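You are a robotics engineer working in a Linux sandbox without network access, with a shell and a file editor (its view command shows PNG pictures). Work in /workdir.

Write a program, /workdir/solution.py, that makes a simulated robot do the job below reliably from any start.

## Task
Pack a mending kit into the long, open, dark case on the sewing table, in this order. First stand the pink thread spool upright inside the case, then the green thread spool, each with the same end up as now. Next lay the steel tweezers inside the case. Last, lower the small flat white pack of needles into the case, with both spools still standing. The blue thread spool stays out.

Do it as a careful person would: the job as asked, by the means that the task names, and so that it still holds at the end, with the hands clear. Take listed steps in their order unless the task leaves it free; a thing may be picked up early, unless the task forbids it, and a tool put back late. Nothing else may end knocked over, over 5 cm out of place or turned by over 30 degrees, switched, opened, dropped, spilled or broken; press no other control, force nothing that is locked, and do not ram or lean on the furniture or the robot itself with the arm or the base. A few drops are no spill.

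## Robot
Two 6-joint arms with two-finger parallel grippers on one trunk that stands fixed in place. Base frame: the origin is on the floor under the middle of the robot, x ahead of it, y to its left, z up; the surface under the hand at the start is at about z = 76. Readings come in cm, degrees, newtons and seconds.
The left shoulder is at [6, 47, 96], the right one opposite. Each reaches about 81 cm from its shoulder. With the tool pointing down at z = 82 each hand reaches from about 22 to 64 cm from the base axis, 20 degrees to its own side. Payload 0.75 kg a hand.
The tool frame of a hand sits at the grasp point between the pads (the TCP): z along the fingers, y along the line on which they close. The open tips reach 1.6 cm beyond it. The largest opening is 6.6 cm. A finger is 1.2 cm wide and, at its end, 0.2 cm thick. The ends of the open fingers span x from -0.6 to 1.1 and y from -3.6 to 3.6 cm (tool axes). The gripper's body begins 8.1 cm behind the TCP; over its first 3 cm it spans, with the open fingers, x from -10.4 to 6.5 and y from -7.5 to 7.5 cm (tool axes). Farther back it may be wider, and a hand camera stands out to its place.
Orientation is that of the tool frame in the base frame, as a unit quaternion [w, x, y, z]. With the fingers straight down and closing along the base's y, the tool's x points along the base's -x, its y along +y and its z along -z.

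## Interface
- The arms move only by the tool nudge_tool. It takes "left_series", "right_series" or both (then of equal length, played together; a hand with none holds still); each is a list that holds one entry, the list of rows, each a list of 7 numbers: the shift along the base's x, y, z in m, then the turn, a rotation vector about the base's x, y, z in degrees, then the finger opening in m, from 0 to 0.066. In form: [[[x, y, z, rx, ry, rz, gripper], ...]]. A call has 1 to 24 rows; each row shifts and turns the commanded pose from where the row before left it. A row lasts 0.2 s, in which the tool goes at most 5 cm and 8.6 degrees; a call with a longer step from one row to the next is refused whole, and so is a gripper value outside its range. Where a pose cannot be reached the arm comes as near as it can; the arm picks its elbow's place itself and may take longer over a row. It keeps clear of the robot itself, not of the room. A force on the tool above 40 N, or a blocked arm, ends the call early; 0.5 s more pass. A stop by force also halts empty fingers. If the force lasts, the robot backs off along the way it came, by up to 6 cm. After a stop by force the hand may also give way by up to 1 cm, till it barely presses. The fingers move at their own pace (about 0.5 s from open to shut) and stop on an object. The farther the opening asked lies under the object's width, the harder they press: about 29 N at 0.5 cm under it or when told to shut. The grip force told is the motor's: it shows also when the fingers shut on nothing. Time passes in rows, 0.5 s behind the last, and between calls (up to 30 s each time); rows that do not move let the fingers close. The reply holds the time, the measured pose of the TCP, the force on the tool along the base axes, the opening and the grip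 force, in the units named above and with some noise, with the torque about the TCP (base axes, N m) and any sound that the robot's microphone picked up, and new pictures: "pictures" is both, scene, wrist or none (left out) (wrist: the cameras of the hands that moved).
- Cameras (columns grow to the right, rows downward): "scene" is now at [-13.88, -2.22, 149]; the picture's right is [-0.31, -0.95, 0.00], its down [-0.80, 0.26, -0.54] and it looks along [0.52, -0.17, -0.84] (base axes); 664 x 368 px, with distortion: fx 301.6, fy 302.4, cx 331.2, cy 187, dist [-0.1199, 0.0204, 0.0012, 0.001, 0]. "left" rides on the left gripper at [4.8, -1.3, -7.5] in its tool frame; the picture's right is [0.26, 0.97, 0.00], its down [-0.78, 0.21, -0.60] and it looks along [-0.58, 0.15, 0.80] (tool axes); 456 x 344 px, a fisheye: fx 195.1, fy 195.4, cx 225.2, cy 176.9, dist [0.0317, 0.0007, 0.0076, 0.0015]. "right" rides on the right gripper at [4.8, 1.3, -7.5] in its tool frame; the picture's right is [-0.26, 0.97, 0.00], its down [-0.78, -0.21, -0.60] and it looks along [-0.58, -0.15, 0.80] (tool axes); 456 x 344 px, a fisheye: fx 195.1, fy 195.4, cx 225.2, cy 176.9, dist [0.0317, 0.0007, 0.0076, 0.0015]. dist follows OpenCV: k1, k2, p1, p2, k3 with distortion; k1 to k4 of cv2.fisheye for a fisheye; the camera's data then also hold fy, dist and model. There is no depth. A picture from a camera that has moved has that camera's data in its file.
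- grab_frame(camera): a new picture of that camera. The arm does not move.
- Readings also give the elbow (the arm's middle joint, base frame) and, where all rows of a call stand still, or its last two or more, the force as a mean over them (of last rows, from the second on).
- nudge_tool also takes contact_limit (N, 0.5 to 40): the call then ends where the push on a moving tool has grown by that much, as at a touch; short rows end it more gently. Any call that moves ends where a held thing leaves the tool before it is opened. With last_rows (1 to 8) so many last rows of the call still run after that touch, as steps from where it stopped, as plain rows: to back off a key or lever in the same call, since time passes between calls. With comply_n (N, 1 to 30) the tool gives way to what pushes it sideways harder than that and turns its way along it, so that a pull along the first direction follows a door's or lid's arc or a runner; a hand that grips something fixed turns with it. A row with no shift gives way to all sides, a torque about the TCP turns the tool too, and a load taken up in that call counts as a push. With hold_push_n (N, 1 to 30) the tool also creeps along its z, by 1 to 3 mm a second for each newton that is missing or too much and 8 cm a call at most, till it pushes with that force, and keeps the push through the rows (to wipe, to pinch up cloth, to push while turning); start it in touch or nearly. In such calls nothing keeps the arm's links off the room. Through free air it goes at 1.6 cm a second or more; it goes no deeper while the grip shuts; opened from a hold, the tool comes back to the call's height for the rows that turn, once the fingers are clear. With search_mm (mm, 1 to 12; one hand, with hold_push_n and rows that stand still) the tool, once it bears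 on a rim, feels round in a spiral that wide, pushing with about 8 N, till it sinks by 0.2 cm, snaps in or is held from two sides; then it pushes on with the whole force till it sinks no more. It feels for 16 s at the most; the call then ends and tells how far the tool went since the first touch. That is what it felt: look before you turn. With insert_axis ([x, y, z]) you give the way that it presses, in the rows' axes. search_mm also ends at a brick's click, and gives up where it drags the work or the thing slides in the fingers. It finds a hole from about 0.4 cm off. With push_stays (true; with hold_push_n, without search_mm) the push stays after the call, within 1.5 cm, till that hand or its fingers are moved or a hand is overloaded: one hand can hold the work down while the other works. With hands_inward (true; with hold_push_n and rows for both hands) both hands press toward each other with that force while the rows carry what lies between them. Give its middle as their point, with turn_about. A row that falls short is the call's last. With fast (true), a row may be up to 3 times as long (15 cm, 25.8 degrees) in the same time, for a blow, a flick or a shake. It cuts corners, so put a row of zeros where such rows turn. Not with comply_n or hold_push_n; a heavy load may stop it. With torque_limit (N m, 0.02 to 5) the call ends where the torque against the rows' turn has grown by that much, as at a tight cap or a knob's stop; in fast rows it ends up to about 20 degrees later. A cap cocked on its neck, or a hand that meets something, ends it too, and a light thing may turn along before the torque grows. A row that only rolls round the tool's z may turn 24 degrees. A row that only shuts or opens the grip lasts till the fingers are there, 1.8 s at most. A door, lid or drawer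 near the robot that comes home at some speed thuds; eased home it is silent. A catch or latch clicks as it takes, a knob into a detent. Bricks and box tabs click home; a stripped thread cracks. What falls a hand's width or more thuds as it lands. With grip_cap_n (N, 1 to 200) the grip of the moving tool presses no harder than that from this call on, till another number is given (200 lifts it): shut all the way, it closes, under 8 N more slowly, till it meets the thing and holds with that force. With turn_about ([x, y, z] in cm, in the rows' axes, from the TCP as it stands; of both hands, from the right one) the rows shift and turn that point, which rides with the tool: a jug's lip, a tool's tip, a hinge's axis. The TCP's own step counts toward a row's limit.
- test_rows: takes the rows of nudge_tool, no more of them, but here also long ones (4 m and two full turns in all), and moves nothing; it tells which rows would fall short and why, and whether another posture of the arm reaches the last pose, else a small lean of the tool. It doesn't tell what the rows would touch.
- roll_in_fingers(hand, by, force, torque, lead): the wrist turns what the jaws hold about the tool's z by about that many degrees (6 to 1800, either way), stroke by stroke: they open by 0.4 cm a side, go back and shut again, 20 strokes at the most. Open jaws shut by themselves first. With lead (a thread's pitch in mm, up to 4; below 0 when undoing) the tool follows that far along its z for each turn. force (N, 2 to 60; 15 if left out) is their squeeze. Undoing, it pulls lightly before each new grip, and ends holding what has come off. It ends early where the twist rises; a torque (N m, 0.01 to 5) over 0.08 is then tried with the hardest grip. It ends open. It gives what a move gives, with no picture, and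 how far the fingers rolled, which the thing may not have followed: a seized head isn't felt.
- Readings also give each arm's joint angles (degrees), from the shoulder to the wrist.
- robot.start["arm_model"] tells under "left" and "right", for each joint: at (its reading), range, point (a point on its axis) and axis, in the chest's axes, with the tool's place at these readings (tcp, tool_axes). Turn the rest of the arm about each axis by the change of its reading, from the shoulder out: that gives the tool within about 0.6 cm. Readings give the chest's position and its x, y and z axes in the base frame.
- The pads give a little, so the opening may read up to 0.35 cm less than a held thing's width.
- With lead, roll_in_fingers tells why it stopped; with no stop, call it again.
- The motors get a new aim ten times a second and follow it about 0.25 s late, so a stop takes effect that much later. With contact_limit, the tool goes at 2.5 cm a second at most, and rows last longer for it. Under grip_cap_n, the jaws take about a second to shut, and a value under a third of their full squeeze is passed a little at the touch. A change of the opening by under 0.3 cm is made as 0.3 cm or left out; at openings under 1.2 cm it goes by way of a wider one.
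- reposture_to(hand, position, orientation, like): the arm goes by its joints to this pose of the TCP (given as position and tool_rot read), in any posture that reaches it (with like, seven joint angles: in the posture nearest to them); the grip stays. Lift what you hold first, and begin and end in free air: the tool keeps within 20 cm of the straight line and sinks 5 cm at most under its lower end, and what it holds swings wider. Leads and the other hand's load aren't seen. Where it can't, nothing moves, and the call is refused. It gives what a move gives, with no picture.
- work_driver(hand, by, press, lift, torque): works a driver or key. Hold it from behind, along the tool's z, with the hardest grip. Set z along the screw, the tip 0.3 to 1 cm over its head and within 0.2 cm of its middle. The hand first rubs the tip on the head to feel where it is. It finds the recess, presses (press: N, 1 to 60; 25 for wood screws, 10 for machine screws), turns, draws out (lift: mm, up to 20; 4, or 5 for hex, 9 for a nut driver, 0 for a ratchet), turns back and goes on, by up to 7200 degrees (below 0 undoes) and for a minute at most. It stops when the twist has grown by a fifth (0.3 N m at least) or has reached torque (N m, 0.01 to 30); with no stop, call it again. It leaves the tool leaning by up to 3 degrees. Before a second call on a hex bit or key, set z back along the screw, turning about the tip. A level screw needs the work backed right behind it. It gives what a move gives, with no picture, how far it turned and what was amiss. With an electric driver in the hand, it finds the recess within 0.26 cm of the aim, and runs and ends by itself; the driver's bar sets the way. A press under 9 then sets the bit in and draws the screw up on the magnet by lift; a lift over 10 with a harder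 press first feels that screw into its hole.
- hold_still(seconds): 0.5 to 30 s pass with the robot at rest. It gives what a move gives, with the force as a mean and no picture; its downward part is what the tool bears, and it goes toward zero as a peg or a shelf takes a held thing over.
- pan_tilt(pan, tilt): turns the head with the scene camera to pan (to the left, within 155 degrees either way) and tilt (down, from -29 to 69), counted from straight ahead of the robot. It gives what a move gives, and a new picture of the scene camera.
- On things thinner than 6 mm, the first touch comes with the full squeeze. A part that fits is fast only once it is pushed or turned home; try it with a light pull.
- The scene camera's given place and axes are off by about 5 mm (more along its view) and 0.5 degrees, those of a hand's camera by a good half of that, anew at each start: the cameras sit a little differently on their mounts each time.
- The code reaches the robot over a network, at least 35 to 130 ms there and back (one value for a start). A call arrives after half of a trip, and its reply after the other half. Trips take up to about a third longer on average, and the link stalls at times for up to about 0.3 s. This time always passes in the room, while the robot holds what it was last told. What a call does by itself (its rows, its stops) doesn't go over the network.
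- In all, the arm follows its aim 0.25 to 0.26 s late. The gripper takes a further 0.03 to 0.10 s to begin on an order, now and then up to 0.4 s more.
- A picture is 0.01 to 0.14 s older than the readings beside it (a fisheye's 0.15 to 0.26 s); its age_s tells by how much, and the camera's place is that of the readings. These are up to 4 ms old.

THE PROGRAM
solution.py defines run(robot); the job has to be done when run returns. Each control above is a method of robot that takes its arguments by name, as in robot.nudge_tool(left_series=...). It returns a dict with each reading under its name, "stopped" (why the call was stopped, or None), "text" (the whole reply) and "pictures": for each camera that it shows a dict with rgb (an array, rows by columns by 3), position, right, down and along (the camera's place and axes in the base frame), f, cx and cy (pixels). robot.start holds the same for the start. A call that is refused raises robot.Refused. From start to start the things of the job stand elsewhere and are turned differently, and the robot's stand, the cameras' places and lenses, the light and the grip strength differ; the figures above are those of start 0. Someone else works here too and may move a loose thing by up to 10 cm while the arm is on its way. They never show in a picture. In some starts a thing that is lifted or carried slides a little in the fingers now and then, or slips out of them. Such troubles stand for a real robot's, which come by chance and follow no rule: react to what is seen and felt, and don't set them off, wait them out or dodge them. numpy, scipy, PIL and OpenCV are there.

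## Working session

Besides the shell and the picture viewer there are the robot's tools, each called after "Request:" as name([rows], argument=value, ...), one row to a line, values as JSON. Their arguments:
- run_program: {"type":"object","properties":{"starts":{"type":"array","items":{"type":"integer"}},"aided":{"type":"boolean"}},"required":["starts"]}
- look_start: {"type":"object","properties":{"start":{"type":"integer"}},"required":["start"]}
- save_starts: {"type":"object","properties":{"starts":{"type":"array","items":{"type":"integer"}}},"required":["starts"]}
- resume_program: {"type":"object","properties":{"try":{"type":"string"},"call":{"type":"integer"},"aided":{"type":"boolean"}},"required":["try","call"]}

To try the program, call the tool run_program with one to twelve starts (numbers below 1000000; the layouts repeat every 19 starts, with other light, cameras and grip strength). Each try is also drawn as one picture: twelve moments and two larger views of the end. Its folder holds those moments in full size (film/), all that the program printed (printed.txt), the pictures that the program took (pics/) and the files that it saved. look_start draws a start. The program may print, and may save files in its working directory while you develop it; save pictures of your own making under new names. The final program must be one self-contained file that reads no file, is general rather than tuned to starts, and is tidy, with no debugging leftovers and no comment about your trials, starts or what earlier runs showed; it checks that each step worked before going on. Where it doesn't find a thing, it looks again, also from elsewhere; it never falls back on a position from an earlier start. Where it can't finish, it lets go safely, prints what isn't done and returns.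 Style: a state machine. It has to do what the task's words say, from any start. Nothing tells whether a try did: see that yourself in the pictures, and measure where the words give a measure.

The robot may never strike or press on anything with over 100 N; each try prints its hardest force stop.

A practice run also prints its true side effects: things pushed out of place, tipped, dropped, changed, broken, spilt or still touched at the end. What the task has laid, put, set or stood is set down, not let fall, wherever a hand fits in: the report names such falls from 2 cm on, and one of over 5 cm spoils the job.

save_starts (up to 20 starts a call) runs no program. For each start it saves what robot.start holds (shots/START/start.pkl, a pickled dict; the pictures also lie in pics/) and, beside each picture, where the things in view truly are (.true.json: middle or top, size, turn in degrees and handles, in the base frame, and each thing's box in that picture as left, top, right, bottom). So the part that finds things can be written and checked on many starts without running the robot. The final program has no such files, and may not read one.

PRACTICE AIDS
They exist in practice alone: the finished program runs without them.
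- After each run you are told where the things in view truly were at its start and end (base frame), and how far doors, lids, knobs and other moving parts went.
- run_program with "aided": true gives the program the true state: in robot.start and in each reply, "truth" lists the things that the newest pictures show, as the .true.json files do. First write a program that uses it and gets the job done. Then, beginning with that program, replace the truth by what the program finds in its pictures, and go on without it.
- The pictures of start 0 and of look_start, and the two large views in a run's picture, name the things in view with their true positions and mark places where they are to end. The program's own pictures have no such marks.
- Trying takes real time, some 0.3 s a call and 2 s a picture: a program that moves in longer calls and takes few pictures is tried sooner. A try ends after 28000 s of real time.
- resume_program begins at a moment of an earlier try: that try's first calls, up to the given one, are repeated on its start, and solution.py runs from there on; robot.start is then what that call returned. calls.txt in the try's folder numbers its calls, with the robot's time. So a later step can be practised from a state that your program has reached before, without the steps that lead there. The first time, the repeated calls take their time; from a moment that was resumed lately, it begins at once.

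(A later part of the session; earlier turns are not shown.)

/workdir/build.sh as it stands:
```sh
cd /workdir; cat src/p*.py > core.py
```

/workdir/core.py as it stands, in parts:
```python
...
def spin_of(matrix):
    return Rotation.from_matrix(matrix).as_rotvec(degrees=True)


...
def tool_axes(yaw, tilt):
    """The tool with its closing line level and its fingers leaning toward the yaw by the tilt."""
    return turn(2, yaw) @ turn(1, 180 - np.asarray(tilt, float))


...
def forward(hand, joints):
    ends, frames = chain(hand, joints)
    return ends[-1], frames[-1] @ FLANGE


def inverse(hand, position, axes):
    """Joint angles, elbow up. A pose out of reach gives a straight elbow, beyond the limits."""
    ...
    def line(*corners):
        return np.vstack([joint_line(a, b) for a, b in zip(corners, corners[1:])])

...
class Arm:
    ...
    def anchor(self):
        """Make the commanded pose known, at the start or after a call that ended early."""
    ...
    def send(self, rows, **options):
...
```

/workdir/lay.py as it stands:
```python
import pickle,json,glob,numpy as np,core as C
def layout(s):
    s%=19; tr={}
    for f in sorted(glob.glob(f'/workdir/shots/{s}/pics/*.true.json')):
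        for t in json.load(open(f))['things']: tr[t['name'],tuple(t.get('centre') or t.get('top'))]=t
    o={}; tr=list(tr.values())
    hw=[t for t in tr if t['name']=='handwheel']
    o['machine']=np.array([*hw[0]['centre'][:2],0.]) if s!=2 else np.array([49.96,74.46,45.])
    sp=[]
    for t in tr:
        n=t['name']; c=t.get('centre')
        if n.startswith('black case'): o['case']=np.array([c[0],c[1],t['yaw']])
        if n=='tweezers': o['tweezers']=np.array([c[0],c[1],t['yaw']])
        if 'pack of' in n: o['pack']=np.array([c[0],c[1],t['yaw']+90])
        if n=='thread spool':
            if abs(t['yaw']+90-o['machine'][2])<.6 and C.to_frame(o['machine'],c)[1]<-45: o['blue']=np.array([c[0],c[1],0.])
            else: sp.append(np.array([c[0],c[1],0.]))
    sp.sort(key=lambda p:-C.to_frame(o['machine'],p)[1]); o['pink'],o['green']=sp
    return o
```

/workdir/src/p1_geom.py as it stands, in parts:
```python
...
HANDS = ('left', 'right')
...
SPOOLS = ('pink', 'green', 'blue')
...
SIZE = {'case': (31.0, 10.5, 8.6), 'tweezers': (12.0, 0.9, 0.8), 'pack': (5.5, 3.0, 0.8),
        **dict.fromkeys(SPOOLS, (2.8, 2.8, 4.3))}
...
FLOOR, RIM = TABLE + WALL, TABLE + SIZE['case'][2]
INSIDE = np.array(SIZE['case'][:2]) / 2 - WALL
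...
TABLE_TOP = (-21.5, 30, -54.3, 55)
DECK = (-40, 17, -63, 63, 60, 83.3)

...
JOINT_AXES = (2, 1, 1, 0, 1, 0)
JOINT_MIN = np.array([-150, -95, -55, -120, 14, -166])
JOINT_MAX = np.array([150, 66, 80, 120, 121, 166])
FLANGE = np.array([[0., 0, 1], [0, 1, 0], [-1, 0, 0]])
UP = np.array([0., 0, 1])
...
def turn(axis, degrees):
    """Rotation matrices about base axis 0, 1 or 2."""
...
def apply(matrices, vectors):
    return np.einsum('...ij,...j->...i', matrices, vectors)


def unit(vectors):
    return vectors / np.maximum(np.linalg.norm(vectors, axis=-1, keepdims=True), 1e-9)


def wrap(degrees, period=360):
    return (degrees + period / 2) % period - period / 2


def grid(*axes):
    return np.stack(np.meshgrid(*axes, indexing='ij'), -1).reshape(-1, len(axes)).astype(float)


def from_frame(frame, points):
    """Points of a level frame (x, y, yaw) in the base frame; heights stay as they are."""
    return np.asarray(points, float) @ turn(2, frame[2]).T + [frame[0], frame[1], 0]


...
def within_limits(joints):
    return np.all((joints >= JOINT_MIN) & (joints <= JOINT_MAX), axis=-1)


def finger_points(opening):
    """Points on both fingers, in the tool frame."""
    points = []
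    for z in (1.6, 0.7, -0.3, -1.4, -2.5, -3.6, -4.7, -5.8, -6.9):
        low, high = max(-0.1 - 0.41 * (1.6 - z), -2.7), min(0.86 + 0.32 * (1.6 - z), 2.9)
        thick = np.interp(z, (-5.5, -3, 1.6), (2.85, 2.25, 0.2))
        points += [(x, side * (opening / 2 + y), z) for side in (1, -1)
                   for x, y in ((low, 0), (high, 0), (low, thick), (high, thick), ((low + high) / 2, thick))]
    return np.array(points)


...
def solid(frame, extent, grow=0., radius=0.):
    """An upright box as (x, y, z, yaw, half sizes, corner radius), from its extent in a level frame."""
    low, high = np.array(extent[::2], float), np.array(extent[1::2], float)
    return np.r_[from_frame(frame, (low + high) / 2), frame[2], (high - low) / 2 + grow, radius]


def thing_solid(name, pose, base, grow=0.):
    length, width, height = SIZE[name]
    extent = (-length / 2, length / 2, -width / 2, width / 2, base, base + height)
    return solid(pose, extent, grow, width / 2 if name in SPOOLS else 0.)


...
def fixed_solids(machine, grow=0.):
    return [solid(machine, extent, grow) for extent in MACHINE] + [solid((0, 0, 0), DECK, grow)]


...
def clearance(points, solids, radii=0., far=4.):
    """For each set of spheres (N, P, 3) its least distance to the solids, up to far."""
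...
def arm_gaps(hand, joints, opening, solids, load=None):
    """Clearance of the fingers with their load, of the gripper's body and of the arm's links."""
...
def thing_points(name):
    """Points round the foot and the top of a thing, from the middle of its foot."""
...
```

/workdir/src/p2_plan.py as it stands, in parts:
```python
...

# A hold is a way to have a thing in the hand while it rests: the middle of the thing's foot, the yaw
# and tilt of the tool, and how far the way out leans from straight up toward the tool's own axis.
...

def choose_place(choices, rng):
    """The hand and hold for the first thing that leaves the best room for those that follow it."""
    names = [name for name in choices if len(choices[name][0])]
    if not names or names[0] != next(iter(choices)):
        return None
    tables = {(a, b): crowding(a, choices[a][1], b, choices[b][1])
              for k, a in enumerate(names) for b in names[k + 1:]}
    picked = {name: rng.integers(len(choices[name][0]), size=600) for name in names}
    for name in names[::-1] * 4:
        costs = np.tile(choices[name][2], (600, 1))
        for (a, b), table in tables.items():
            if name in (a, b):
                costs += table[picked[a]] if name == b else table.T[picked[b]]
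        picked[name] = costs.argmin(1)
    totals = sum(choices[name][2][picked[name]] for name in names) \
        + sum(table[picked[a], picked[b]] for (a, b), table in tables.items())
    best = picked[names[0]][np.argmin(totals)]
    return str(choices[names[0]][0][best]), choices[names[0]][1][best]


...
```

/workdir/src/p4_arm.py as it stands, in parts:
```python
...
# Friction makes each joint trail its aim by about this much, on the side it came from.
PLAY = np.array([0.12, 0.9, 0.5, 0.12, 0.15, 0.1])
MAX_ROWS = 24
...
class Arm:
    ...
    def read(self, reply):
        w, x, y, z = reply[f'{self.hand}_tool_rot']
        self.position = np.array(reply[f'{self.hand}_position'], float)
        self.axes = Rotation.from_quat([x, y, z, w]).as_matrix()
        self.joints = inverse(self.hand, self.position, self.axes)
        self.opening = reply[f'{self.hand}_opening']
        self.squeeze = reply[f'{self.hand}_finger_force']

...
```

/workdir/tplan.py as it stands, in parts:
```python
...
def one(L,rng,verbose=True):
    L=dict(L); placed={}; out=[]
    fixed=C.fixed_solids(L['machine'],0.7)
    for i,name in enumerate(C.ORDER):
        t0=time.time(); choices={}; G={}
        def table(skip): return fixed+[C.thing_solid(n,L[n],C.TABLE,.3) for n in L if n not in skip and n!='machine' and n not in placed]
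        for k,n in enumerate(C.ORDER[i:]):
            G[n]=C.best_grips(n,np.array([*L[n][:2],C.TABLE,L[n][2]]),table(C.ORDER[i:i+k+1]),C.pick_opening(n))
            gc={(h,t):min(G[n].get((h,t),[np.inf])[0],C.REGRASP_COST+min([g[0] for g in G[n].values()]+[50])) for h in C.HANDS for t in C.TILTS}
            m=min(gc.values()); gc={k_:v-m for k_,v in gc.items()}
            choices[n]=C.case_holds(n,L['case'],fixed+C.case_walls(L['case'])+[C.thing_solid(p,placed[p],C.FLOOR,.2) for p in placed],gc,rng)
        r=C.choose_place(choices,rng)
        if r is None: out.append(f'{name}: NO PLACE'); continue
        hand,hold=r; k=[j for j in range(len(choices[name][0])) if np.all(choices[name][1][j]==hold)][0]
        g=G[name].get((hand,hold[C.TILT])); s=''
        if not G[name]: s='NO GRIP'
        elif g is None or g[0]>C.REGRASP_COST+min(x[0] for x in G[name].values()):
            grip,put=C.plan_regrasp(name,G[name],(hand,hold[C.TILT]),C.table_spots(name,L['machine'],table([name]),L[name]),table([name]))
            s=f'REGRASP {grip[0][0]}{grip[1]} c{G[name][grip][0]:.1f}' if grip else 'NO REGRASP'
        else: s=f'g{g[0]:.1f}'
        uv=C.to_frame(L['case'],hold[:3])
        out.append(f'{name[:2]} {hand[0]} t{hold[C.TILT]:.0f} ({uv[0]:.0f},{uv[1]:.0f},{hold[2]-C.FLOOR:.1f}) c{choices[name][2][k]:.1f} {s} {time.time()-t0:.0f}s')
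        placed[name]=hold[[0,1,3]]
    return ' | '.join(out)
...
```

Request:
run_program(starts=[1], aided=true)

```text
start 1: the program ran to its end; ended at 128 s after 99 calls; force stops 0; side effects: none; picture: runs/006_start1/film.png
truly, at the start (base frame, cm): thread spool middle [31.6, -1.7, 78.1], turned 88.0 degrees; eyelet case top [48.6, -9.0, 76.4], turned 90.0 degrees; thread spool middle [40.4, -31.0, 78.1], turned 162.0 degrees; tweezers middle [25.5, 13.3, 76.4], turned 108.0 degrees; black case of eyelet boxes middle [48.6, -9.0, 80.3], turned 90.0 degrees; sealed pack of machine needles middle [26.0, -29.0, 76.4], turned -145.0 degrees; handwheel middle [43.0, 17.3, 93.5], turned to 0.0 degrees (shut 0.0, open 360.0); lamp key middle [45.6, 24.8, 102.5], slid to -0.0 (shut 0.0, open 0.3); tack key middle [45.6, 28.6, 102.5], slid to -0.0 (shut 0.0, open 0.3); reverse lever middle [35.1, 29.7, 89.2], turned to -0.0 degrees (shut 0.0, open 22.0); seam key middle [45.6, 32.5, 102.5], slid to -0.0 (shut 0.0, open 0.3); winder latch middle [43.3, 38.8, 100.3], turned to 0.0 degrees (shut 0.0, open 48.0); stitch length dial middle [35.9, 38.8, 89.2], turned to 90.0 degrees (shut 0.0, open 180.0); main switch middle [59.5, 12.0, 82.6], turned to 180.0 degrees (shut 0.0, open 180.0); thread spool middle [48.9, -33.0, 78.1], turned -90.0 degrees; winder spindle middle [45.0, 42.5, 99.6], turned to 0.0 degrees (shut 0.0, open 360.0)
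truly, at the end (base frame, cm): thread spool middle [31.6, -1.7, 78.1], turned 88.0 degrees; thread spool middle [40.4, -31.0, 78.1], turned 162.0 degrees; tweezers middle [25.5, 13.3, 76.4], turned 108.0 degrees; black case of eyelet boxes middle [48.2, -8.5, 80.3], turned 88.0 degrees; sealed pack of machine needles middle [26.0, -29.0, 76.4], turned -145.0 degrees; switch box cord middle [64.2, -11.3, 76.7]; thread spool middle [48.9, -33.0, 78.1], turned -90.0 degrees; handwheel middle [43.0, 17.3, 93.5], turned to 0.0 degrees (shut 0.0, open 360.0); switch box plug middle [68.7, -26.0, 84.0], turned -90.0 degrees; table drawer middle [38.6, -16.0, 66.3], slid to 0.0 (shut 0.0, open 25.0); thread cone middle [71.5, -8.5, 92.9], turned -90.0 degrees; lamp key middle [45.6, 24.8, 102.5], slid to -0.0 (shut 0.0, open 0.3); tack key middle [45.6, 28.6, 102.5], slid to -0.0 (shut 0.0, open 0.3); reverse lever middle [35.1, 29.7, 89.2], turned to -0.0 degrees (shut 0.0, open 22.0); main switch middle [59.5, 12.0, 82.6], turned to 180.0 degrees (shut 0.0, open 180.0); thread cone middle [71.5, 4.5, 92.9], turned -90.0 degrees
truly, parts that move: handwheel turns from 0 (shut) to 360 (open) degrees: 0 at the start, 0 to 0 on the way, 0 at the end; lamp key slides from 0 (shut) to 3 (open) mm: -0 at the start, -0 to -0 on the way, -0 at the end; tack key slides from 0 (shut) to 3 (open) mm: -0 at the start, -0 to -0 on the way, -0 at the end; reverse lever turns from 0 (shut) to 22 (open) degrees: -0 at the start, -0 to -0 on the way, -0 at the end; seam key slides from 0 (shut) to 3 (open) mm: -0 at the start, -0 to -0 on the way, -0 at the end; winder latch turns from 0 (shut) to 48 (open) degrees: 0 at the start, 0 to 0 on the way, 0 at the end; stitch length dial turns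 from 0 (shut) to 180 (open) degrees: 90 at the start, 90 to 90 on the way, 90 at the end; main switch turns from 0 (shut) to 180 (open) degrees: 180 at the start, 180 to 180 on the way, 180 at the end
anchor [ 0.03 -0.01 -0.02]
go [-0.57 -0.2  -1.39] [ 0.17  0.08 -0.26] [-0.01 -0.08  0.04] [-0.04 -0.01 -0.07] [ 0.18  0.07 -0.23]
down [-0.06  0.05  0.41]
90 32 tip z [ 80.93  80.78  79.94  80.02  79.49  79.27  79.08  78.62  78.36  78.1   78.02  77.85]
go [-0.08 -0.01 -0.02] [ 0.09  0.09 -0.05] [ 0.03 -0.01 -0.  ] [-0.02  0.02  0.04] [ 0.36  0.09 -0.31]
down [-0.03 -0.11  0.44]
-90 -32 tip z [ 81.01  80.51  80.18  79.61  79.57  79.29  79.02  78.77  78.58  78.13  78.16]
go [ 0.1   0.03  0.39] [-0.07  0.   -0.08] [ 0.02  0.15  0.05] [ 0.05 -0.03  0.02] [-0.21  0.07 -0.14]
down [-0.02 -0.04 -0.29]
0 15 tip z [ 81.27  80.46  80.58  79.71  79.78  79.54  78.97  78.98  78.4   78.28  77.41  78.16]
go [-0.01 -0.06  0.16] [ 0.    0.14  0.19] [ 0.07  0.06  0.15] [-0.1  -0.1  -0.28] [-0.06 -0.02 -0.25]
down [ 0.18  0.    0.22]
180 -28 tip z [ 81.05  81.05]
go [ 0.01  0.22  0.31] [-0.01 -0.11 -0.09] [ 0.06  0.1   0.04] [-0.13 -0.01 -0.2 ] [-0.    0.16  0.  ]
down [ 0.01 -0.11  0.08]
90 0 tip z [ 80.76  80.59  79.83  80.17  79.47  79.2   79.09  78.76  77.96  78.35  77.85  77.46  77.18  76.86  76.57  76.42  76.41]
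dict_keys(['scene', 'right']) clock: 128.3
left_position: [28.3, 6.61, 106.4]
left_tool_rot: [-0.004, 0.001, 1.0, 0.007]
left_contact_force: [-1.2, 0.7, 0.8]
left_mean force: [-0.16, 0.4, -0.15]
left_moment: [-0.03, 0.02, -0.01]
left_opening: 6.6
left_finger_force: 0.1
left_joint angles: [61.1, 22.2, 0.0, 58.5, 0.1, 100.3, 61.0]
left_elbow: [14.19, 32.2, 121.5]
right_position: [48.23, -15.43, 87.64]
right_tool_rot: [0.001, 0.708, -0.707, -0.005]
right_contact_force: [-0.6, 0.3, -7.7]
right_mean force: [-1.04, -0.4, -7.8]
right_moment: [0.1, -0.31, -0.02]
right_opening: 1.02
right_finger_force: 0.1
right_joint angles: [36.6
```

```bash
cd /workdir; cat > solution.py <<'EOF'
import sys,pickle; sys.path.insert(0,'/workdir')
import numpy as np, core as C
def run(robot):
    log=[]
    a=C.Arm(robot,'right'); a.anchor()
    def raw(dq,n=1,hold=0,tag=''):
        qs=np.linspace(a.aim,a.aim+dq,n+1); P,R=C.forward('right',qs)
        rows=np.c_[np.diff(P,axis=0)/100,C.spin_of(R[1:]@np.swapaxes(R[:-1],-1,-2))]
        r=a.send(np.vstack([rows,np.zeros((hold,6))])); a.aim=qs[-1]; log.append((tag,r['clock'],a.aim.copy(),a.joints.copy(),r['right_contact_force']))
    for P,yaw,t in (([48,-15,97],60,10),([29,-22,90],0,0)):
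        q=C.inverse('right',np.array(P,float),C.tool_axes(yaw,t)); raw(q-a.aim,16,1,'go'); one=np.ones(6)
        for k in range(3): raw(0*one,1,6,'hold')
        for sg,n in((-1,9),(1,11),(-1,11)):
            for k in range(n): raw(sg*.3*one,1,1,'step')
            for k in range(2): raw(0*one,1,9,'hold')
        for amp,n in((4,1),(-4,1),(4,2),(-4,2),(4,6),(-4,6),(4,14),(-4,14)):
            raw(amp*one*[.5,1,1,1,1,1]*.8,n if n>1 else 2,0,'big%d'%n); raw(0*one,1,0,'hold'); raw(0*one,1,9,'hold')
    pickle.dump(log,open('log.pkl','wb'))
EOF
```

```text
(no output)
```

Request:
run_program(starts=[1,4], aided=true)

```text
start 1: the program ran to its end; ended at 192 s after 131 calls; force stops 0; side effects: none; picture: runs/007_start1/film.png
truly, at the start (base frame, cm): thread spool middle [31.6, -1.7, 78.1], turned 88.0 degrees; eyelet case top [48.6, -9.0, 76.4], turned 90.0 degrees; thread spool middle [40.4, -31.0, 78.1], turned 162.0 degrees; tweezers middle [25.5, 13.3, 76.4], turned 108.0 degrees; black case of eyelet boxes middle [48.6, -9.0, 80.3], turned 90.0 degrees; sealed pack of machine needles middle [26.0, -29.0, 76.4], turned -145.0 degrees; handwheel middle [43.0, 17.3, 93.5], turned to 0.0 degrees (shut 0.0, open 360.0); lamp key middle [45.6, 24.8, 102.5], slid to -0.0 (shut 0.0, open 0.3); tack key middle [45.6, 28.6, 102.5], slid to -0.0 (shut 0.0, open 0.3); reverse lever middle [35.1, 29.7, 89.2], turned to -0.0 degrees (shut 0.0, open 22.0); seam key middle [45.6, 32.5, 102.5], slid to -0.0 (shut 0.0, open 0.3); winder latch middle [43.3, 38.8, 100.3], turned to 0.0 degrees (shut 0.0, open 48.0); stitch length dial middle [35.9, 38.8, 89.2], turned to 90.0 degrees (shut 0.0, open 180.0); main switch middle [59.5, 12.0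, 82.6], turned to 180.0 degrees (shut 0.0, open 180.0); thread spool middle [48.9, -33.0, 78.1], turned -90.0 degrees; winder spindle middle [45.0, 42.5, 99.6], turned to 0.0 degrees (shut 0.0, open 360.0)
truly, at the end (base frame, cm): thread spool middle [31.6, -1.7, 78.1], turned 88.0 degrees; thread spool middle [40.4, -31.0, 78.1], turned 162.0 degrees; tweezers middle [25.5, 13.3, 76.4], turned 108.0 degrees; black case of eyelet boxes middle [48.6, -9.0, 80.3], turned 90.0 degrees; sealed pack of machine needles middle [26.0, -29.0, 76.4], turned -145.0 degrees; handwheel middle [43.0, 17.3, 93.5], turned to 0.0 degrees (shut 0.0, open 360.0); thread spool middle [48.9, -33.0, 78.1], turned -90.0 degrees; lamp key middle [45.6, 24.8, 102.5], slid to -0.0 (shut 0.0, open 0.3); table drawer middle [38.6, -16.0, 66.3], slid to 0.0 (shut 0.0, open 25.0); tack key middle [45.6, 28.6, 102.5], slid to -0.0 (shut 0.0, open 0.3); reverse lever middle [35.1, 29.7, 89.2], turned to -0.0 degrees (shut 0.0, open 22.0); seam key middle [45.6, 32.5, 102.5], slid to -0.0 (shut 0.0, open 0.3); winder latch middle [43.3, 38.8, 100.3], turned to 0.0 degrees (shut 0.0, open 48.0); switch box plug middle [68.7, -26.0, 84.0], turned -90.0 degrees; switch box cord middle [64.2, -11.3, 76.7]; stitch length dial middle [35.9, 38.8, 89.2], turned to 90.0 degrees (shut 0.0, open 180.0)
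truly, parts that move: handwheel turns from 0 (shut) to 360 (open) degrees: 0 at the start, 0 to 0 on the way, 0 at the end; lamp key slides from 0 (shut) to 3 (open) mm: -0 at the start, -0 to -0 on the way, -0 at the end; tack key slides from 0 (shut) to 3 (open) mm: -0 at the start, -0 to -0 on the way, -0 at the end; reverse lever turns from 0 (shut) to 22 (open) degrees: -0 at the start, -0 to -0 on the way, -0 at the end; seam key slides from 0 (shut) to 3 (open) mm: -0 at the start, -0 to -0 on the way, -0 at the end; winder latch turns from 0 (shut) to 48 (open) degrees: 0 at the start, 0 to 0 on the way, 0 at the end; stitch length dial turns from 0 (shut) to 180 (open) degrees: 90 at the start, 90 to 90 on the way, 90 at the end; main switch turns from 0 (shut) to 180 (open) degrees: 180 at the start, 180 to 180 on the way, 180 at the end

start 4: the program ran to its end; ended at 195 s after 131 calls; force stops 0; side effects: none; picture: runs/007_start4/film.png
truly, at the start (base frame, cm): thread spool middle [25.9, 12.1, 78.1], turned -170.0 degrees; thread spool middle [36.0, -18.6, 78.1], turned 159.0 degrees; tweezers middle [29.1, 7.5, 76.4], turned -11.0 degrees; black case of eyelet boxes middle [49.1, -5.7, 80.3], turned -93.0 degrees; sealed pack of machine needles middle [28.8, -14.0, 76.4], turned 8.0 degrees; handwheel middle [43.0, 22.3, 93.5], turned to 0.0 degrees (shut 0.0, open 360.0); lamp key middle [45.6, 29.8, 102.5], slid to -0.0 (shut 0.0, open 0.3); tack key middle [45.6, 33.6, 102.5], slid to -0.0 (shut 0.0, open 0.3); reverse lever middle [35.1, 34.7, 89.2], turned to -0.0 degrees (shut 0.0, open 22.0); seam key middle [45.6, 37.5, 102.5], slid to -0.0 (shut 0.0, open 0.3); thread spool middle [50.5, -28.0, 78.1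], turned -90.0 degrees; main switch middle [59.5, 17.0, 82.6], turned to 180.0 degrees (shut 0.0, open 180.0); winder latch middle [43.3, 43.8, 100.3], turned to 0.0 degrees (shut 0.0, open 48.0); stitch length dial middle [35.9, 43.8, 89.2], turned to 90.0 degrees (shut 0.0, open 180.0); table drawer middle [38.6, -11.0, 66.3], slid to 0.0 (shut 0.0, open 25.0); winder spindle middle [45.0, 47.5, 99.6], turned to 0.0 degrees (shut 0.0, open 360.0)
truly, at the end (base frame, cm): thread spool middle [25.9, 12.1, 78.1], turned -170.0 degrees; thread spool middle [36.0, -18.6, 78.1], turned 159.0 degrees; tweezers middle [29.1, 7.5, 76.4], turned -11.0 degrees; black case of eyelet boxes middle [49.1, -5.7, 80.3], turned -93.0 degrees; sealed pack of machine needles middle [28.8, -14.0, 76.4], turned 8.0 degrees; handwheel middle [43.0, 22.3, 93.5], turned to 0.0 degrees (shut 0.0, open 360.0); lamp key middle [45.6, 29.8, 102.5], slid to -0.0 (shut 0.0, open 0.3); thread spool middle [50.5, -28.0, 78.1], turned -90.0 degrees; tack key middle [45.6, 33.6, 102.5], slid to -0.0 (shut 0.0, open 0.3); reverse lever middle [35.1, 34.7, 89.2], turned to -0.0 degrees (shut 0.0, open 22.0); table drawer middle [38.6, -11.0, 66.3], slid to 0.0 (shut 0.0, open 25.0); seam key middle [45.6, 37.5, 102.5], slid to -0.0 (shut 0.0, open 0.3); main switch middle [59.5, 17.0, 82.6], turned to 180.0 degrees (shut 0.0, open 180.0); winder latch middle [43.3, 43.8, 100.3], turned to 0.0 degrees (shut 0.0, open 48.0); stitch length dial middle [35.9, 43.8, 89.2], turned to 90.0 degrees (shut 0.0, open 180.0); switch box plug middle [68.7, -21.0, 84.0], turned -90.0 degrees
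truly, parts that move: handwheel turns from 0 (shut) to 360 (open) degrees: 0 at the start, 0 to 0 on the way, 0 at the end; lamp key slides from 0 (shut) to 3 (open) mm: -0 at the start, -0 to -0 on the way, -0 at the end; tack key slides from 0 (shut) to 3 (open) mm: -0 at the start, -0 to -0 on the way, -0 at the end; reverse lever turns from 0 (shut) to 22 (open) degrees: -0 at the start, -0 to -0 on the way, -0 at the end; seam key slides from 0 (shut) to 3 (open) mm: -0 at the start, -0 to -0 on the way, -0 at the end; main switch turns from 0 (shut) to 180 (open) degrees: 180 at the start, 180 to 180 on the way, 180 at the end; winder latch turns from 0 (shut) to 48 (open) degrees: 0 at the start, 0 to 0 on the way, 0 at the end; stitch length dial turns from 0 (shut) to 180 (open) degrees: 90 at the start, 90 to 90 on the way, 90 at the end
```

```bash
cd /workdir; cat > plot.py <<'EOF'
import numpy as np,cv2
def plot(series,path,W=1300,H=170):
    rows=[]
    for name,ss in series:
        im=np.full((H,W,3),255,np.uint8); al=np.concatenate([y for x,y in ss]); lo,hi=al.min(),al.max(); xm=max(x.max() for x,y in ss)
        for g in np.arange(np.ceil(lo*2)/2,hi,.5): yy=int(H-5-(g-lo)/(hi-lo)*(H-10)); cv2.line(im,(0,yy),(W,yy),(150,150,150) if g==0 else (230,230,230),1)
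        for (x,y),c in zip(ss,[(0,0,255),(255,0,0),(0,150,0),(0,0,0)]):
            P=np.c_[x/xm*(W-10)+5,H-5-(y-lo)/(hi-lo)*(H-10)].astype(np.int32); cv2.polylines(im,[P],False,c,1)
            for p in P: cv2.circle(im,tuple(map(int,p)),2,c,-1)
        cv2.putText(im,f'{name} {lo:.1f}..{hi:.1f}',(5,14),0,.45,(0,0,0),1); rows.append(im)
    cv2.imwrite(path,np.vstack(rows))
EOF
python - <<'EOF'
import pickle,numpy as np,glob
from plot import plot
LL=[pickle.load(open(f,'rb')) for f in sorted(glob.glob('/workdir/runs/007*/log.pkl'))]
S=[]
for j in range(6):
    S.append((f'lag j{j}',[(np.arange(len(L))*1.,np.array([l[2][j]-l[3][j] for l in L])) for L in LL]))
L=LL[0]; A=np.array([l[2][1] for l in L]); n=len(L)//2; A[:n]-=A[0]; A[n:]-=A[n]
S.insert(0,('aim',[(np.arange(len(L))*1.,A)]))
plot(S,'/workdir/v/a.png',H=150)
EOF
```

```text
(no output)
```

View /workdir/v/a.png

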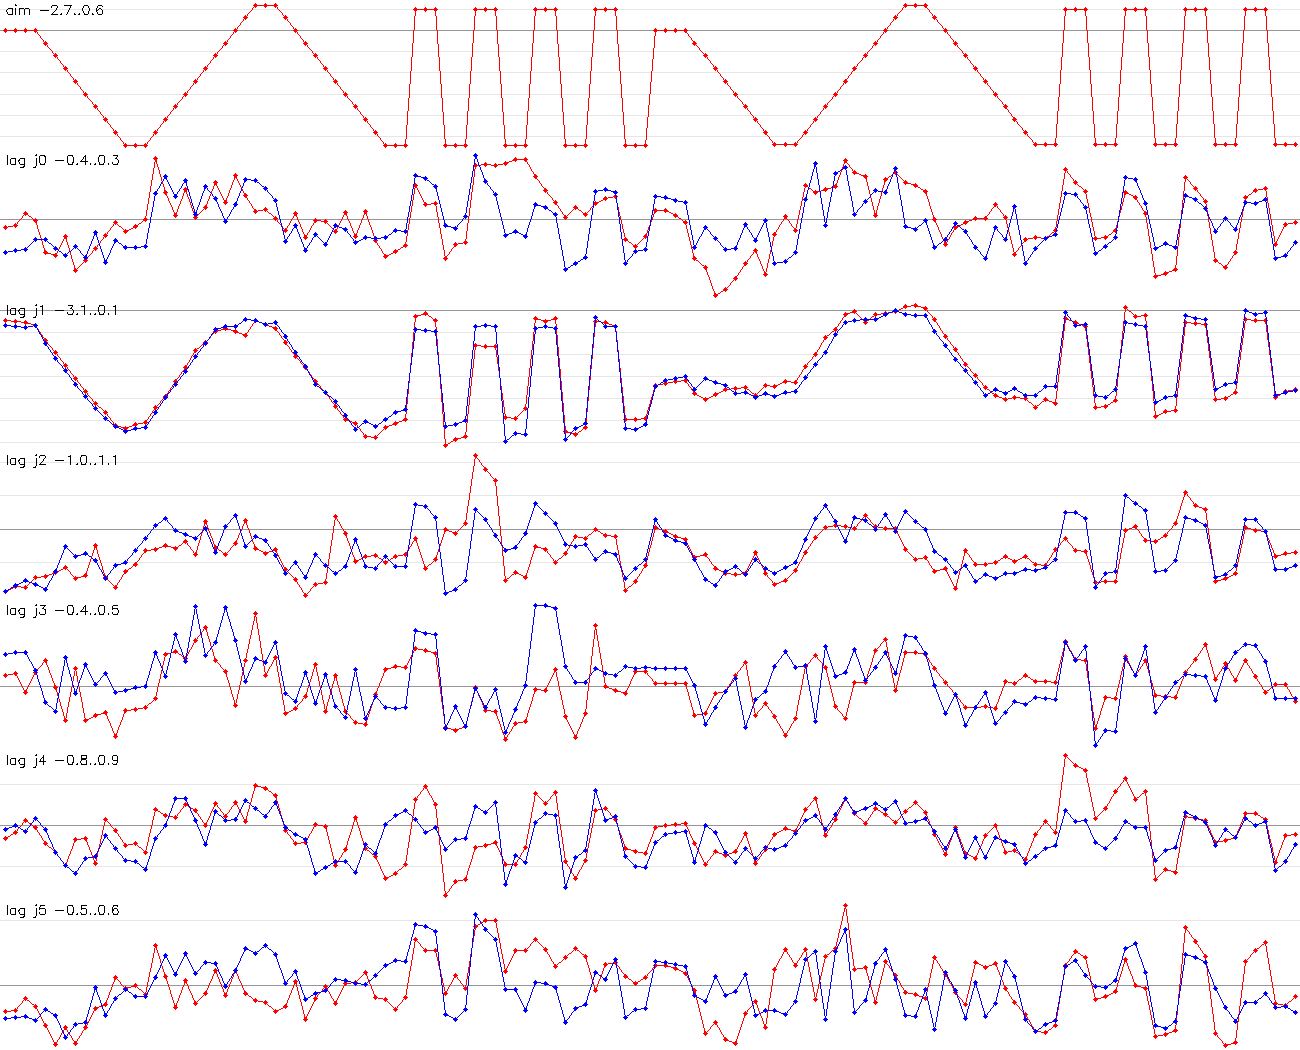

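```bash
cd /workdir
cat g2.py | head -50; python - <<'EOF'
import numpy as np
h=np.load('/workdir/hull.npy'); print(h.shape,h.dtype)
EOF
```

```text
from dev import *
from scipy.optimize import minimize
np.set_printoptions(precision=2,suppress=True,linewidth=170)
log=pickle.load(open('runs/005_start17/log.pkl','rb')); L=[l[4] for l in log if l[0]=='roll']
D=[]
for r in L:
    p=r['pictures']['scene']; g=grey(p,.6); m=(g<np.median(g[100:250,200:300])*.68).astype(np.uint8)
    sd=cv2.distanceTransform(1-m,cv2.DIST_L2,5)-cv2.distanceTransform(m,cv2.DIST_L2,5)
    D.append((p,R_of(r['right_tool_rot']),np.array(r['right_position']),sd.astype(np.float32),r['right_opening']))
def occ(x,G):
    o=np.full(len(G),-99.)
    for p,R,t,sd,w in D:
        uv=proj(p,t+x[3:]+G@(rot(x[:3],1)@R).T); o=np.maximum(o,np.concatenate([sample(sd,u) for u in np.array_split(uv,1+len(uv)//30000)]))
    return o
def grid(s): return np.stack(np.meshgrid(np.arange(-12,8,s),np.arange(-9,9,s),np.arange(-22,3,s),indexing='ij'),-1)
G=grid(.6).reshape(-1,3); G=G[G[:,2]>-16]; G=G[occ(np.zeros(6),G)<22]
best=minimize(lambda v:-np.sum(1/(1+np.exp(np.clip(occ(np.array([v[0],0,0,0,0,v[1]]),G)*1.,-20,20)))),np.zeros(2),method='Powell',bounds=[(-5,5),(-3,3)],options=dict(xtol=.02,ftol=1e-4))
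v=best.x; x=np.array([v[0],0,0,0,0,v[1]]); print(x)
s=.15; G=grid(s); O=(occ(x,G.reshape(-1,3))<0.3).reshape(G.shape[:3]); np.save('hull.npy',O)
S=4;ims=[]
def show(M,a0,b0):
    im=cv2.cvtColor(cv2.resize((255-M*170).astype(np.uint8),None,fx=S,fy=S,interpolation=0),cv2.COLOR_GRAY2BGR)
    for a in range(int(a0)+1,int(a0+M.shape[0]*s)+1): k=min(int((a-a0)/s*S+S/2),im.shape[0]-1); im[k,::4]=(0,0,255); cv2.putText(im,str(a),(0,k),0,.35,(255,0,0))
    for b in range(int(b0)+1,int(b0+M.shape[1]*s)+1): k=min(int((b-b0)/s*S+S/2),im.shape[1]-1); im[::4,k]=(0,0,255); cv2.putText(im,str(b),(k-8,10),0,.35,(255,0,0))
    return im
a=show(O.any(1),-12,-22); b=show(O.any(0),-9,-22); b=np.pad(b,((0,a.shape[0]-b.shape[0]),(0,0),(0,0)))
S=2; sl=[show(O[:,:,int((z+22)/s)],-12,-9) for z in(0,-2,-3.5,-5,-6.5,-7.5,-8.5,-10,-12,-17)]
c=np.vstack([np.hstack(sl[:5]),np.hstack(sl[5:])]); top=np.hstack([a,b]); c=np.pad(c,((0,0),(0,top.shape[1]-c.shape[1]),(0,0)))
cv2.imwrite('v/a.png',np.vstack([top,c]))
(134, 120, 167) bool
```

```bash
cd /workdir; python - <<'EOF'
import numpy as np
O=np.load('hull.npy'); s=.15
xs=np.arange(-12,8,s); ys=np.arange(-9,9,s); zs=np.arange(-22,3,s)
np.set_printoptions(precision=1,suppress=True,linewidth=170,sign=' ')
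print('dirs',np.arange(0,181,22.5))
for z in (1.2,0,-1.5,-3,-4,-5,-5.6,-6.3,-6.9,-7.5,-8.5,-9.5):
    i,j=np.nonzero(O[:,:,int(round((z+22)/s))]); P=np.c_[xs[i],ys[j]]
    if z>-7.1: P=P[(abs(P[:,0])<3.4)]
    o=[]
    for sg in(1,-1):
        Q=P[P[:,1]*sg>.3]*[1,sg]-[0,1.5]
        o.append(np.array([(Q@[np.cos(a),np.sin(a)]).max() for a in np.radians(np.arange(0,181,22.5))]) if len(Q) else None)
    print(z,*o)
EOF
```

```text
dirs [   0.    22.5   45.    67.5   90.   112.5  135.   157.5  180. ]
1.2 [ 0.8  0.9  0.8  0.7  0.5  0.4  0.4  0.4  0.3] [ 0.2  0.3  0.3  0.4  0.4  0.5  0.5  0.4  0.3]
0 [ 1.2  1.3  1.2  1.2  1.1  1.1  1.2  1.1  0.9] [ 1.2  1.4  1.4  1.2  1.   1.1  1.1  0.9  0.6]
-1.5 [ 1.5  1.6  1.5  1.5  1.8  2.   2.1  2.   1.5] [ 1.2  1.6  1.8  1.7  1.5  1.6  1.6  1.6  1.3]
-3 [ 1.8  1.9  1.8  1.7  2.4  2.7  2.8  2.6  2.2] [ 1.5  2.1  2.4  2.4  1.9  2.1  2.1  2.1  1.8]
-4 [ 2.6  3.1  3.5  3.4  2.7  3.   3.1  3.   2.4] [ 2.7  3.2  3.3  3.   2.5  2.2  2.3  2.4  2.2]
-5 [ 2.7  3.4  3.8  3.6  2.9  3.5  3.8  3.5  2.8] [ 3.   3.6  3.8  3.5  2.8  3.6  3.8  3.4  2.7]
-5.6 [ 2.1  3.   3.4  3.5  3.   3.4  3.5  3.1  2.4] [ 2.4  3.1  3.4  3.4  3.1  3.4  3.5  3.   2.1]
-6.3 [ 2.3  2.8  3.3  3.4  3.   3.2  3.3  2.8  2.2] [ 2.3  2.9  3.4  3.4  3.   3.3  3.3  2.8  2.1]
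-6.9 [ 2.   2.8  3.3  3.3  3.   3.4  3.4  2.9  2.1] [ 2.3  2.9  3.3  3.3  3.   3.3  3.3  2.8  1.9]
-7.5 [ 6.2  5.6  5.3  6.3  6.3  6.4  5.7  4.2  2.4] [ 5.   4.6  5.6  6.4  6.3  6.3  5.4  3.7  2.1]
-8.5 [ 6.2  5.9  4.9  3.2  1.1  0.9  2.3  3.4  3.9] [-2.4 -2.6 -2.3 -1.5 -0.5  0.7  1.7  2.8  3.4]
-9.5 [ 3.2  3.7  5.3  6.2  6.3  6.5  6.   4.7  3.9] [ 3.2  4.2  5.6  6.4  6.3  6.6  5.8  4.4  3.9]
```

```bash
cd /workdir; python - <<'EOF'
import re
s=open('src/p1_geom.py').read()
s=s.replace("""        low, high = max(-0.1 - 0.41 * (1.6 - z), -2.7), min(0.86 + 0.32 * (1.6 - z), 2.9)
""","""        low, high = (-0.1 - 0.41 * (1.6 - z), 0.86 + 0.31 * (1.6 - z)) if z > -5.5 else (-2.1, 2.1)
""")
s=s.replace("JOINT_MIN = np.array([-150, -95, -55, -120, 14, -166])","JOINT_MIN = np.array([-150, -95, -55, -165, 14, -166])").replace("[150, 66, 80, 120, 121, 166]","[150, 66, 80, 165, 121, 166]")
s=s.replace("DECK = (-40, 17, -63, 63, 60, 83.3)","DECK = (-40, 16.8, -63, 63, 60, 83.3)").replace("[solid((0, 0, 0), DECK, grow)]","[solid((0, 0, 0), DECK)]")
open('src/p1_geom.py','w').write(s)
s=open('src/p4_arm.py').read()
s=s.replace("[0.12, 0.9, 0.5, 0.12, 0.15, 0.1]","[0.08, 1.0, 0.22, 0.08, 0.12, 0.1]")
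open('src/p4_arm.py','w').write(s)
s=open('src/p2_plan.py').read()
a=s.index("# A hold is"); b=s.index("def choose_place")
new='''# A hold is a way to have a thing in the hand while it touches its support. It gives the place under the
# thing's middle, its yaw, the tilt of the grip, the pitch and roll of the thing itself (a flat thing may
# be set down on an edge), and how far the way out leans from straight up toward the tool's own axis.
X, Y, Z, YAW, TILT, PITCH, ROLL, LEAN = range(8)
TILTS = np.arange(-55, 66, 5)
HOVER = 11.
MIN_GAP, GOOD_GAP = 0.3, 1.3
MAX_RISE = 1.5
REGRASP_COST, UNFIT = 12., 100.


def pick_opening(name):
    return SIZE[name][1] + 1.9


def release_opening(name):
    return SIZE[name][1] + (1.2 if name in SPOOLS else 0.8)


def foot_in_tool(name, tilt):
    """Where the middle of a thing's foot lies in the tool frame, when it is gripped at that tilt."""
    up = tool_axes(0, tilt)[..., 2, :]
    if name in SPOOLS:
        return np.array([0.4, 0, 0.6]) - 2.9 * up
    return np.array([0.4, 0, 1.6]) - (0.1 + 0.5 * np.abs(up[..., :1])) * up


def rise(name, holds):
    """How high the middle of a thing stays when its lowest edge, or a fingertip, is down."""
    slopes = np.abs(np.sin(np.radians(holds[..., [PITCH, ROLL]])))
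    return slopes @ [SIZE[name][0] / 2, release_opening(name) / 2]


def hold_pose(name, holds, back=0., foot=None):
    """The tool's position and axes at a hold, or so far back on the way out of it."""
    axes = turn(2, holds[..., YAW]) @ turn(0, holds[..., ROLL]) @ tool_axes(0, holds[..., TILT] + holds[..., PITCH])
    foot = foot_in_tool(name, holds[..., TILT]) if foot is None else foot
    lean = holds[..., LEAN, None]
    way_out = unit((1 - lean) * UP - lean * axes[..., 2])
    return holds[..., :3] + rise(name, holds)[..., None] * UP - apply(axes, foot) + back * way_out, axes


def load_points(name, tilt, foot=None):
    """A gripped thing's points in the tool frame."""
    foot = foot_in_tool(name, tilt) if foot is None else foot
    return thing_points(name) @ tool_axes(0, tilt) + foot[..., None, :]


def gap_cost(gaps):
    return 5 * np.maximum(GOOD_GAP - gaps, 0) ** 2 + (gaps < MIN_GAP) * UNFIT * (1 + MIN_GAP - gaps)


def hold_costs(name, hand, holds, opening, solids, foot=None):
    """How awkward each hold is with its way out: UNFIT or more if it is out of reach or collides."""
    joints = np.stack([inverse(hand, *hold_pose(name, holds, back, foot)) for back in np.linspace(0, HOVER, 4)])
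    smooth = np.abs(np.diff(joints, axis=0)).max((0, 2)) < 30
    alive = np.flatnonzero(within_limits(joints).all(0) & smooth)
    gaps = np.full((len(holds), 3), 4.)
    for step in joints:
        load = load_points(name, holds[alive, TILT], foot)
        gaps[alive] = np.minimum(gaps[alive], arm_gaps(hand, step[alive], opening, solids, load))
        alive = alive[gaps[alive].min(1) > -0.7]
    stretch, bend, roll = joints[..., 2].min(0), joints[..., 4].min(0), np.abs(joints[..., [3, 5]]).max(0)
    posture = (np.maximum(-36 - stretch, 0) / 12) ** 2 + (np.maximum(35 - bend, 0) / 14) ** 2 \\
        + (roll[:, 0] / 90) ** 2 + (roll[:, 1] / 200) ** 2 + (holds[:, TILT] / (40 if name in SPOOLS else 30)) ** 2
    height = rise(name, holds)
    costs = np.full(len(holds), np.inf)
    costs[alive] = (posture + gap_cost(gaps).sum(1) + 2 * height + 3 * height ** 2)[alive]
    return costs


def best_grips(name, spot, solids, opening, tilts=TILTS, hands=HANDS, foot=None):
    """For a thing at (x, y, z, yaw): the cheapest hold and its cost, by hand and tilt."""
    yaws = np.arange(0, 360, 10) if name in SPOOLS else spot[3] + np.array([0, 180])
    holds = grid(*spot[:3, None], yaws, tilts, [0], [0], (0, 0.5, 1))
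    grips = {}
    for hand in hands:
        costs = hold_costs(name, hand, holds, opening, solids, foot) + 0.2 * holds[:, LEAN]
        for k in np.argsort(costs)[:np.sum(costs < UNFIT)]:
            grips.setdefault((hand, holds[k, TILT]), (costs[k], holds[k]))
    return grips


def case_holds(name, case, solids, grip_costs, rng, foot=None, keep=220):
    """A varied choice of holds that set a thing down in the case, as (hands, holds, costs).

    Random holds are improved over some rounds; each round keeps the best one of each neighbourhood.
    """
    grips = sorted(grip_costs)
    hand_of, tilt_of = np.array([g[0] for g in grips]), np.array([g[1] for g in grips], float)
    base_cost = np.array([grip_costs[g] for g in grips])
    slant = {'tweezers': (8, 2), 'pack': (10, 9)}.get(name, (0, 0))

    def judge(samples):
        """Samples are holds in the case's frame, with the number of their grip in place of the tilt."""
        footprint = thing_points(name) @ np.swapaxes(turn(2, samples[:, YAW]), -1, -2) + samples[:, None, :3]
        samples = samples[np.all(np.abs(footprint[..., :2]) < INSIDE - 0.5, axis=(1, 2))
                          & (rise(name, samples) < MAX_RISE)]
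        grip = np.clip(np.round(samples[:, TILT]), 0, len(grips) - 1).astype(int)
        holds = np.c_[from_frame(case, samples[:, :3]), samples[:, YAW] + case[2], tilt_of[grip], samples[:, PITCH:]]
        costs = np.full(len(holds), np.inf)
        for hand in HANDS:
            rows = np.flatnonzero(hand_of[grip] == hand)
            rows = rows[within_limits(inverse(hand, *hold_pose(name, holds[rows], HOVER, foot)))][:700]
            costs[rows] = hold_costs(name, hand, holds[rows], release_opening(name), solids, foot)
        return np.c_[samples, holds, hand_of[grip] == HANDS[1], costs + base_cost[grip]][np.isfinite(costs)]

    def thin(pool):
        pool = pool[np.argsort(pool[:, -1])]
        cells = np.round(np.c_[pool[:, :2] / 1.3, pool[:, YAW] % 360 / 60, pool[:, -2]])
        pool = pool[np.sort(np.unique(cells, axis=0, return_index=True)[1])]
        return pool[np.argsort(pool[:, -1] - rng.exponential(2, len(pool)))[:keep]]

    count = 20000
    odds = np.exp(-(base_cost - base_cost.min()) / 8 - (tilt_of / 25) ** 2)
    across = INSIDE[1] * (1 if name in SPOOLS else 0.5)
    pool = thin(judge(np.c_[
        rng.uniform(-1, 1, (count, 2)) * [INSIDE[0], across], np.full(count, FLOOR), rng.uniform(0, 360, count),
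        rng.choice(len(grips), count, p=odds / odds.sum()), rng.normal(size=(count, 2)) * slant, np.zeros(count)]))
    for spread in (1., 0.8, 0.6, 0.4) + (() if name in SPOOLS else (0.5, 0.3, 0.2)):
        if len(pool):
            steps = rng.normal(size=(700, 8)) * [2, 0.9, 0, 14, 1.2, *slant, 0] * spread
            pool = thin(np.vstack([pool, judge(pool[rng.integers(len(pool), size=700), :8] + steps)]))
    pool = pool[pool[:, -1] < UNFIT]
    return np.array(HANDS)[pool[:, -2].astype(int)], pool[:, 8:16], pool[:, -1]


def crowding(first, first_holds, second, second_holds):
    """The cost of setting the second thing down at each hold, with the first lying at each of its own."""
    position, axes = hold_pose(second, second_holds)
    fingers = finger_points(release_opening(second))
    fingers = fingers[fingers[:, 2] > (-5 if first in SPOOLS else -1)] @ np.swapaxes(axes, -1, -2)
    resting = thing_points(second) @ np.swapaxes(turn(2, second_holds[:, YAW]), -1, -2)
    points = np.concatenate([fingers + position[:, None], resting + second_holds[:, None, :3]], 1)
    return gap_cost(np.array([
        clearance(points, [thing_solid(first, hold[[X, Y, YAW]], FLOOR, 0.2)], far=GOOD_GAP) for hold in first_holds]))


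'''
s=s[:a]+new+s[b:]
s=s.replace("""    best = picked[names[0]][np.argmin(totals)]
""","""    best = picked[names[0]][np.argmin(totals)]
    global DBG; DBG=totals.min()
""")
open('src/p2_plan.py','w').write(s)
s=open('tplan.py').read()
s=s.replace("({uv[0]:.0f},{uv[1]:.0f},{hold[2]-C.FLOOR:.1f})","({uv[0]:.0f},{uv[1]:.0f},{C.wrap(hold[3]-L[\"case\"][2],180):.0f},{C.rise(name,hold):.1f})").replace("{time.time()-t0:.0f}s'","'+(f'[{C.DBG:.0f} {[len(c[0]) for c in choices.values()]} {time.time()-t0:.0f}s]' if i==0 else '')")
open('tplan.py','w').write(s)
EOF
sh build.sh; cat > two.sh <<'EOF'
export OMP_NUM_THREADS=1 OPENBLAS_NUM_THREADS=1
cd /workdir; python $1 $2 > /tmp/a.txt 2>&1 & python $1 $3 > /tmp/b.txt 2>&1; wait; cat /tmp/a.txt /tmp/b.txt
EOF
bash two.sh tplan.py "0 1 2 3 4 5 6 7 8 9" "10 11 12 13 14 15 16 17 18"
```

```text
0 pi l t-15 (-9,2,-83,0.0) c0.4 g0.3 [7 [220, 220, 220, 220] 5s] | gr r t-15 (-10,-2,84,0.0) c1.2 g0.1  | tw l t5 (8,-0,2,0.3) c4.3 g0.2  | pa r t0 (-2,-1,89,0.1) c1.2 g0.3 
1 pi r t-15 (-9,2,85,0.0) c0.5 g0.3 [15 [184, 186, 135, 165] 5s] | gr r t-15 (-10,-2,71,0.0) c2.4 g0.1  | tw r t25 (7,-1,-1,1.0) c10.2 g0.9  | pa r t0 (-2,-0,77,0.1) c1.8 g0.4 
2 pi l t-25 (-10,2,-83,0.0) c6.5 NO GRIP [843 [20, 16, 6, 16] 2s] | green: NO PLACE | tweezers: NO PLACE | pa l t-5 (-1,1,90,1.3) c12.1 g0.2 
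3 pi l t-15 (0,2,85,0.0) c1.1 g0.2 [13 [220, 220, 220, 220] 5s] | gr r t10 (3,-2,-89,0.0) c1.6 g0.1  | tw l t10 (-8,0,2,0.7) c8.2 g0.4  | pa r t-10 (10,-1,-86,0.3) c2.0 g0.2 
4 pi r t-15 (9,-2,-87,0.0) c2.1 g1.0 [18 [160, 151, 119, 158] 5s] | gr r t-15 (9,2,-89,0.0) c1.2 g0.2  | tw l t-10 (-7,1,12,0.8) c12.3 g0.2  | pa r t-5 (2,1,-89,0.4) c2.3 g0.1 
5 pi l t-30 (-2,3,74,0.0) c21.8 REGRASP l-50.0 c6.2 [59 [73, 57, 40, 44] 4s] | gr r t-30 (3,2,-86,0.0) c7.8 g0.8  | tw r t-10 (8,-0,6,0.8) c21.1 REGRASP l5.0 c0.1  | pa l t-20 (-10,0,-89,0.4) c7.2 g1.2 
6 pi r t-20 (-9,-3,86,0.0) c2.2 g0.9 [12 [149, 150, 128, 159] 4s] | gr r t-10 (-9,2,89,0.0) c1.3 g0.1  | tw l t-15 (8,-1,1,0.8) c6.0 g2.5  | pa r t-10 (-2,-1,-89,0.3) c2.2 g0.3 
7 pi r t-25 (9,3,67,0.0) c6.0 g1.1 [11 [202, 185, 161, 214] 5s] | gr r t0 (9,-1,-89,0.0) c0.7 g0.0  | tw l t-5 (-8,0,1,0.3) c2.4 g0.0  | pa r t0 (2,1,-88,0.4) c3.2 g0.1 
8 pi l t-25 (-5,3,73,0.0) c6.7 g0.4 [41 [53, 49, 39, 65] 4s] | gr l t15 (-10,-0,-87,0.0) c2.9 g0.8  | tw r t-10 (9,1,-18,1.0) c14.1 NO GRIP  | pa l t-10 (-1,-0,90,0.9) c10.0 g0.1 
9 pi l t-25 (-8,1,88,0.0) c4.8 NO GRIP [209 [23, 25, 14, 21] 2s] | gr r t-25 (9,2,-88,0.0) c3.5 g0.6  | tweezers: NO PLACE | pack: NO PLACE
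10 pi l t-25 (-6,2,89,0.0) c3.1 g0.6 [41 [60, 56, 31, 67] 3s] | gr r t-25 (6,2,88,0.0) c2.7 g0.4  | tw r t-10 (9,-0,1,0.3) c12.1 g2.1  | pa r t-10 (-2,-1,90,1.1) c17.0 g0.2 
11 pi r t-15 (9,2,83,0.0) c12.7 REGRASP l-40.0 c3.1 [34 [118, 132, 92, 127] 5s] | gr r t-5 (10,-2,89,0.0) c2.5 g0.0  | tw l t-10 (-9,1,25,0.9) c13.1 g0.1  | pa r t-10 (2,1,-89,0.3) c1.7 g0.2 
12 pi l t-20 (-6,2,-73,0.0) c2.2 NO GRIP [23 [199, 220, 144, 187] 4s] | gr r t-25 (4,-2,89,0.0) c3.9 g0.8  | tw l t-10 (-2,0,11,0.5) c5.2 g2.1  | pa l t5 (12,1,-78,0.7) c18.4 REGRASP r0.0 c0.0 
13 pi l t-20 (3,-2,-81,0.0) c0.7 NO GRIP [12 [187, 182, 152, 191] 5s] | gr r t-20 (-10,-2,83,0.0) c2.5 g0.3  | tw l t0 (8,0,-2,0.1) c2.7 NO GRIP  | pa l t-10 (-4,-1,-88,0.5) c4.6 g0.7 
14 pi r t-25 (1,2,90,0.0) c2.5 g1.5 [32 [112, 123, 58, 109] 3s] | gr r t-25 (10,3,75,0.0) c3.4 g0.4  | tw r t25 (5,-0,5,0.9) c11.4 g1.2  | pa r t-35 (5,-0,-86,1.3) c17.9 g1.7 
15 pi r t-15 (-8,2,84,0.0) c1.2 g0.8 [17 [180, 154, 114, 151] 5s] | gr r t-5 (-8,-2,-90,0.0) c0.9 g0.0  | tw l t-5 (8,-0,9,0.6) c9.4 g0.0  | pa r t5 (-1,0,81,0.3) c5.9 g0.1 
16 pi r t-30 (2,2,-86,0.0) c5.8 g3.4 [33 [109, 106, 81, 127] 3s] | gr r t10 (4,-1,-89,0.0) c4.9 g0.1  | tw l t-20 (-8,1,30,0.8) c13.4 g2.0  | pa r t0 (10,-1,-90,0.3) c5.6 g0.0 
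17 pi r t-15 (-9,2,-84,0.0) c1.1 g0.3 [7 [220, 220, 185, 220] 5s] | gr r t-10 (-9,-2,89,0.0) c0.6 g0.1  | tw l t0 (7,-0,2,0.1) c1.8 g0.2  | pa r t5 (-2,-0,78,0.4) c3.4 g0.1 
18 pi r t-20 (-9,-2,84,0.0) c13.1 REGRASP l-15.0 c0.6 [34 [72, 76, 32, 75] 3s] | gr r t-30 (4,-2,-85,0.0) c5.2 g0.6  | tw l t-5 (8,0,-7,0.8) c8.9 g0.1  | pa r t-5 (-2,-1,-90,0.6) c5.2 g0.2 
```

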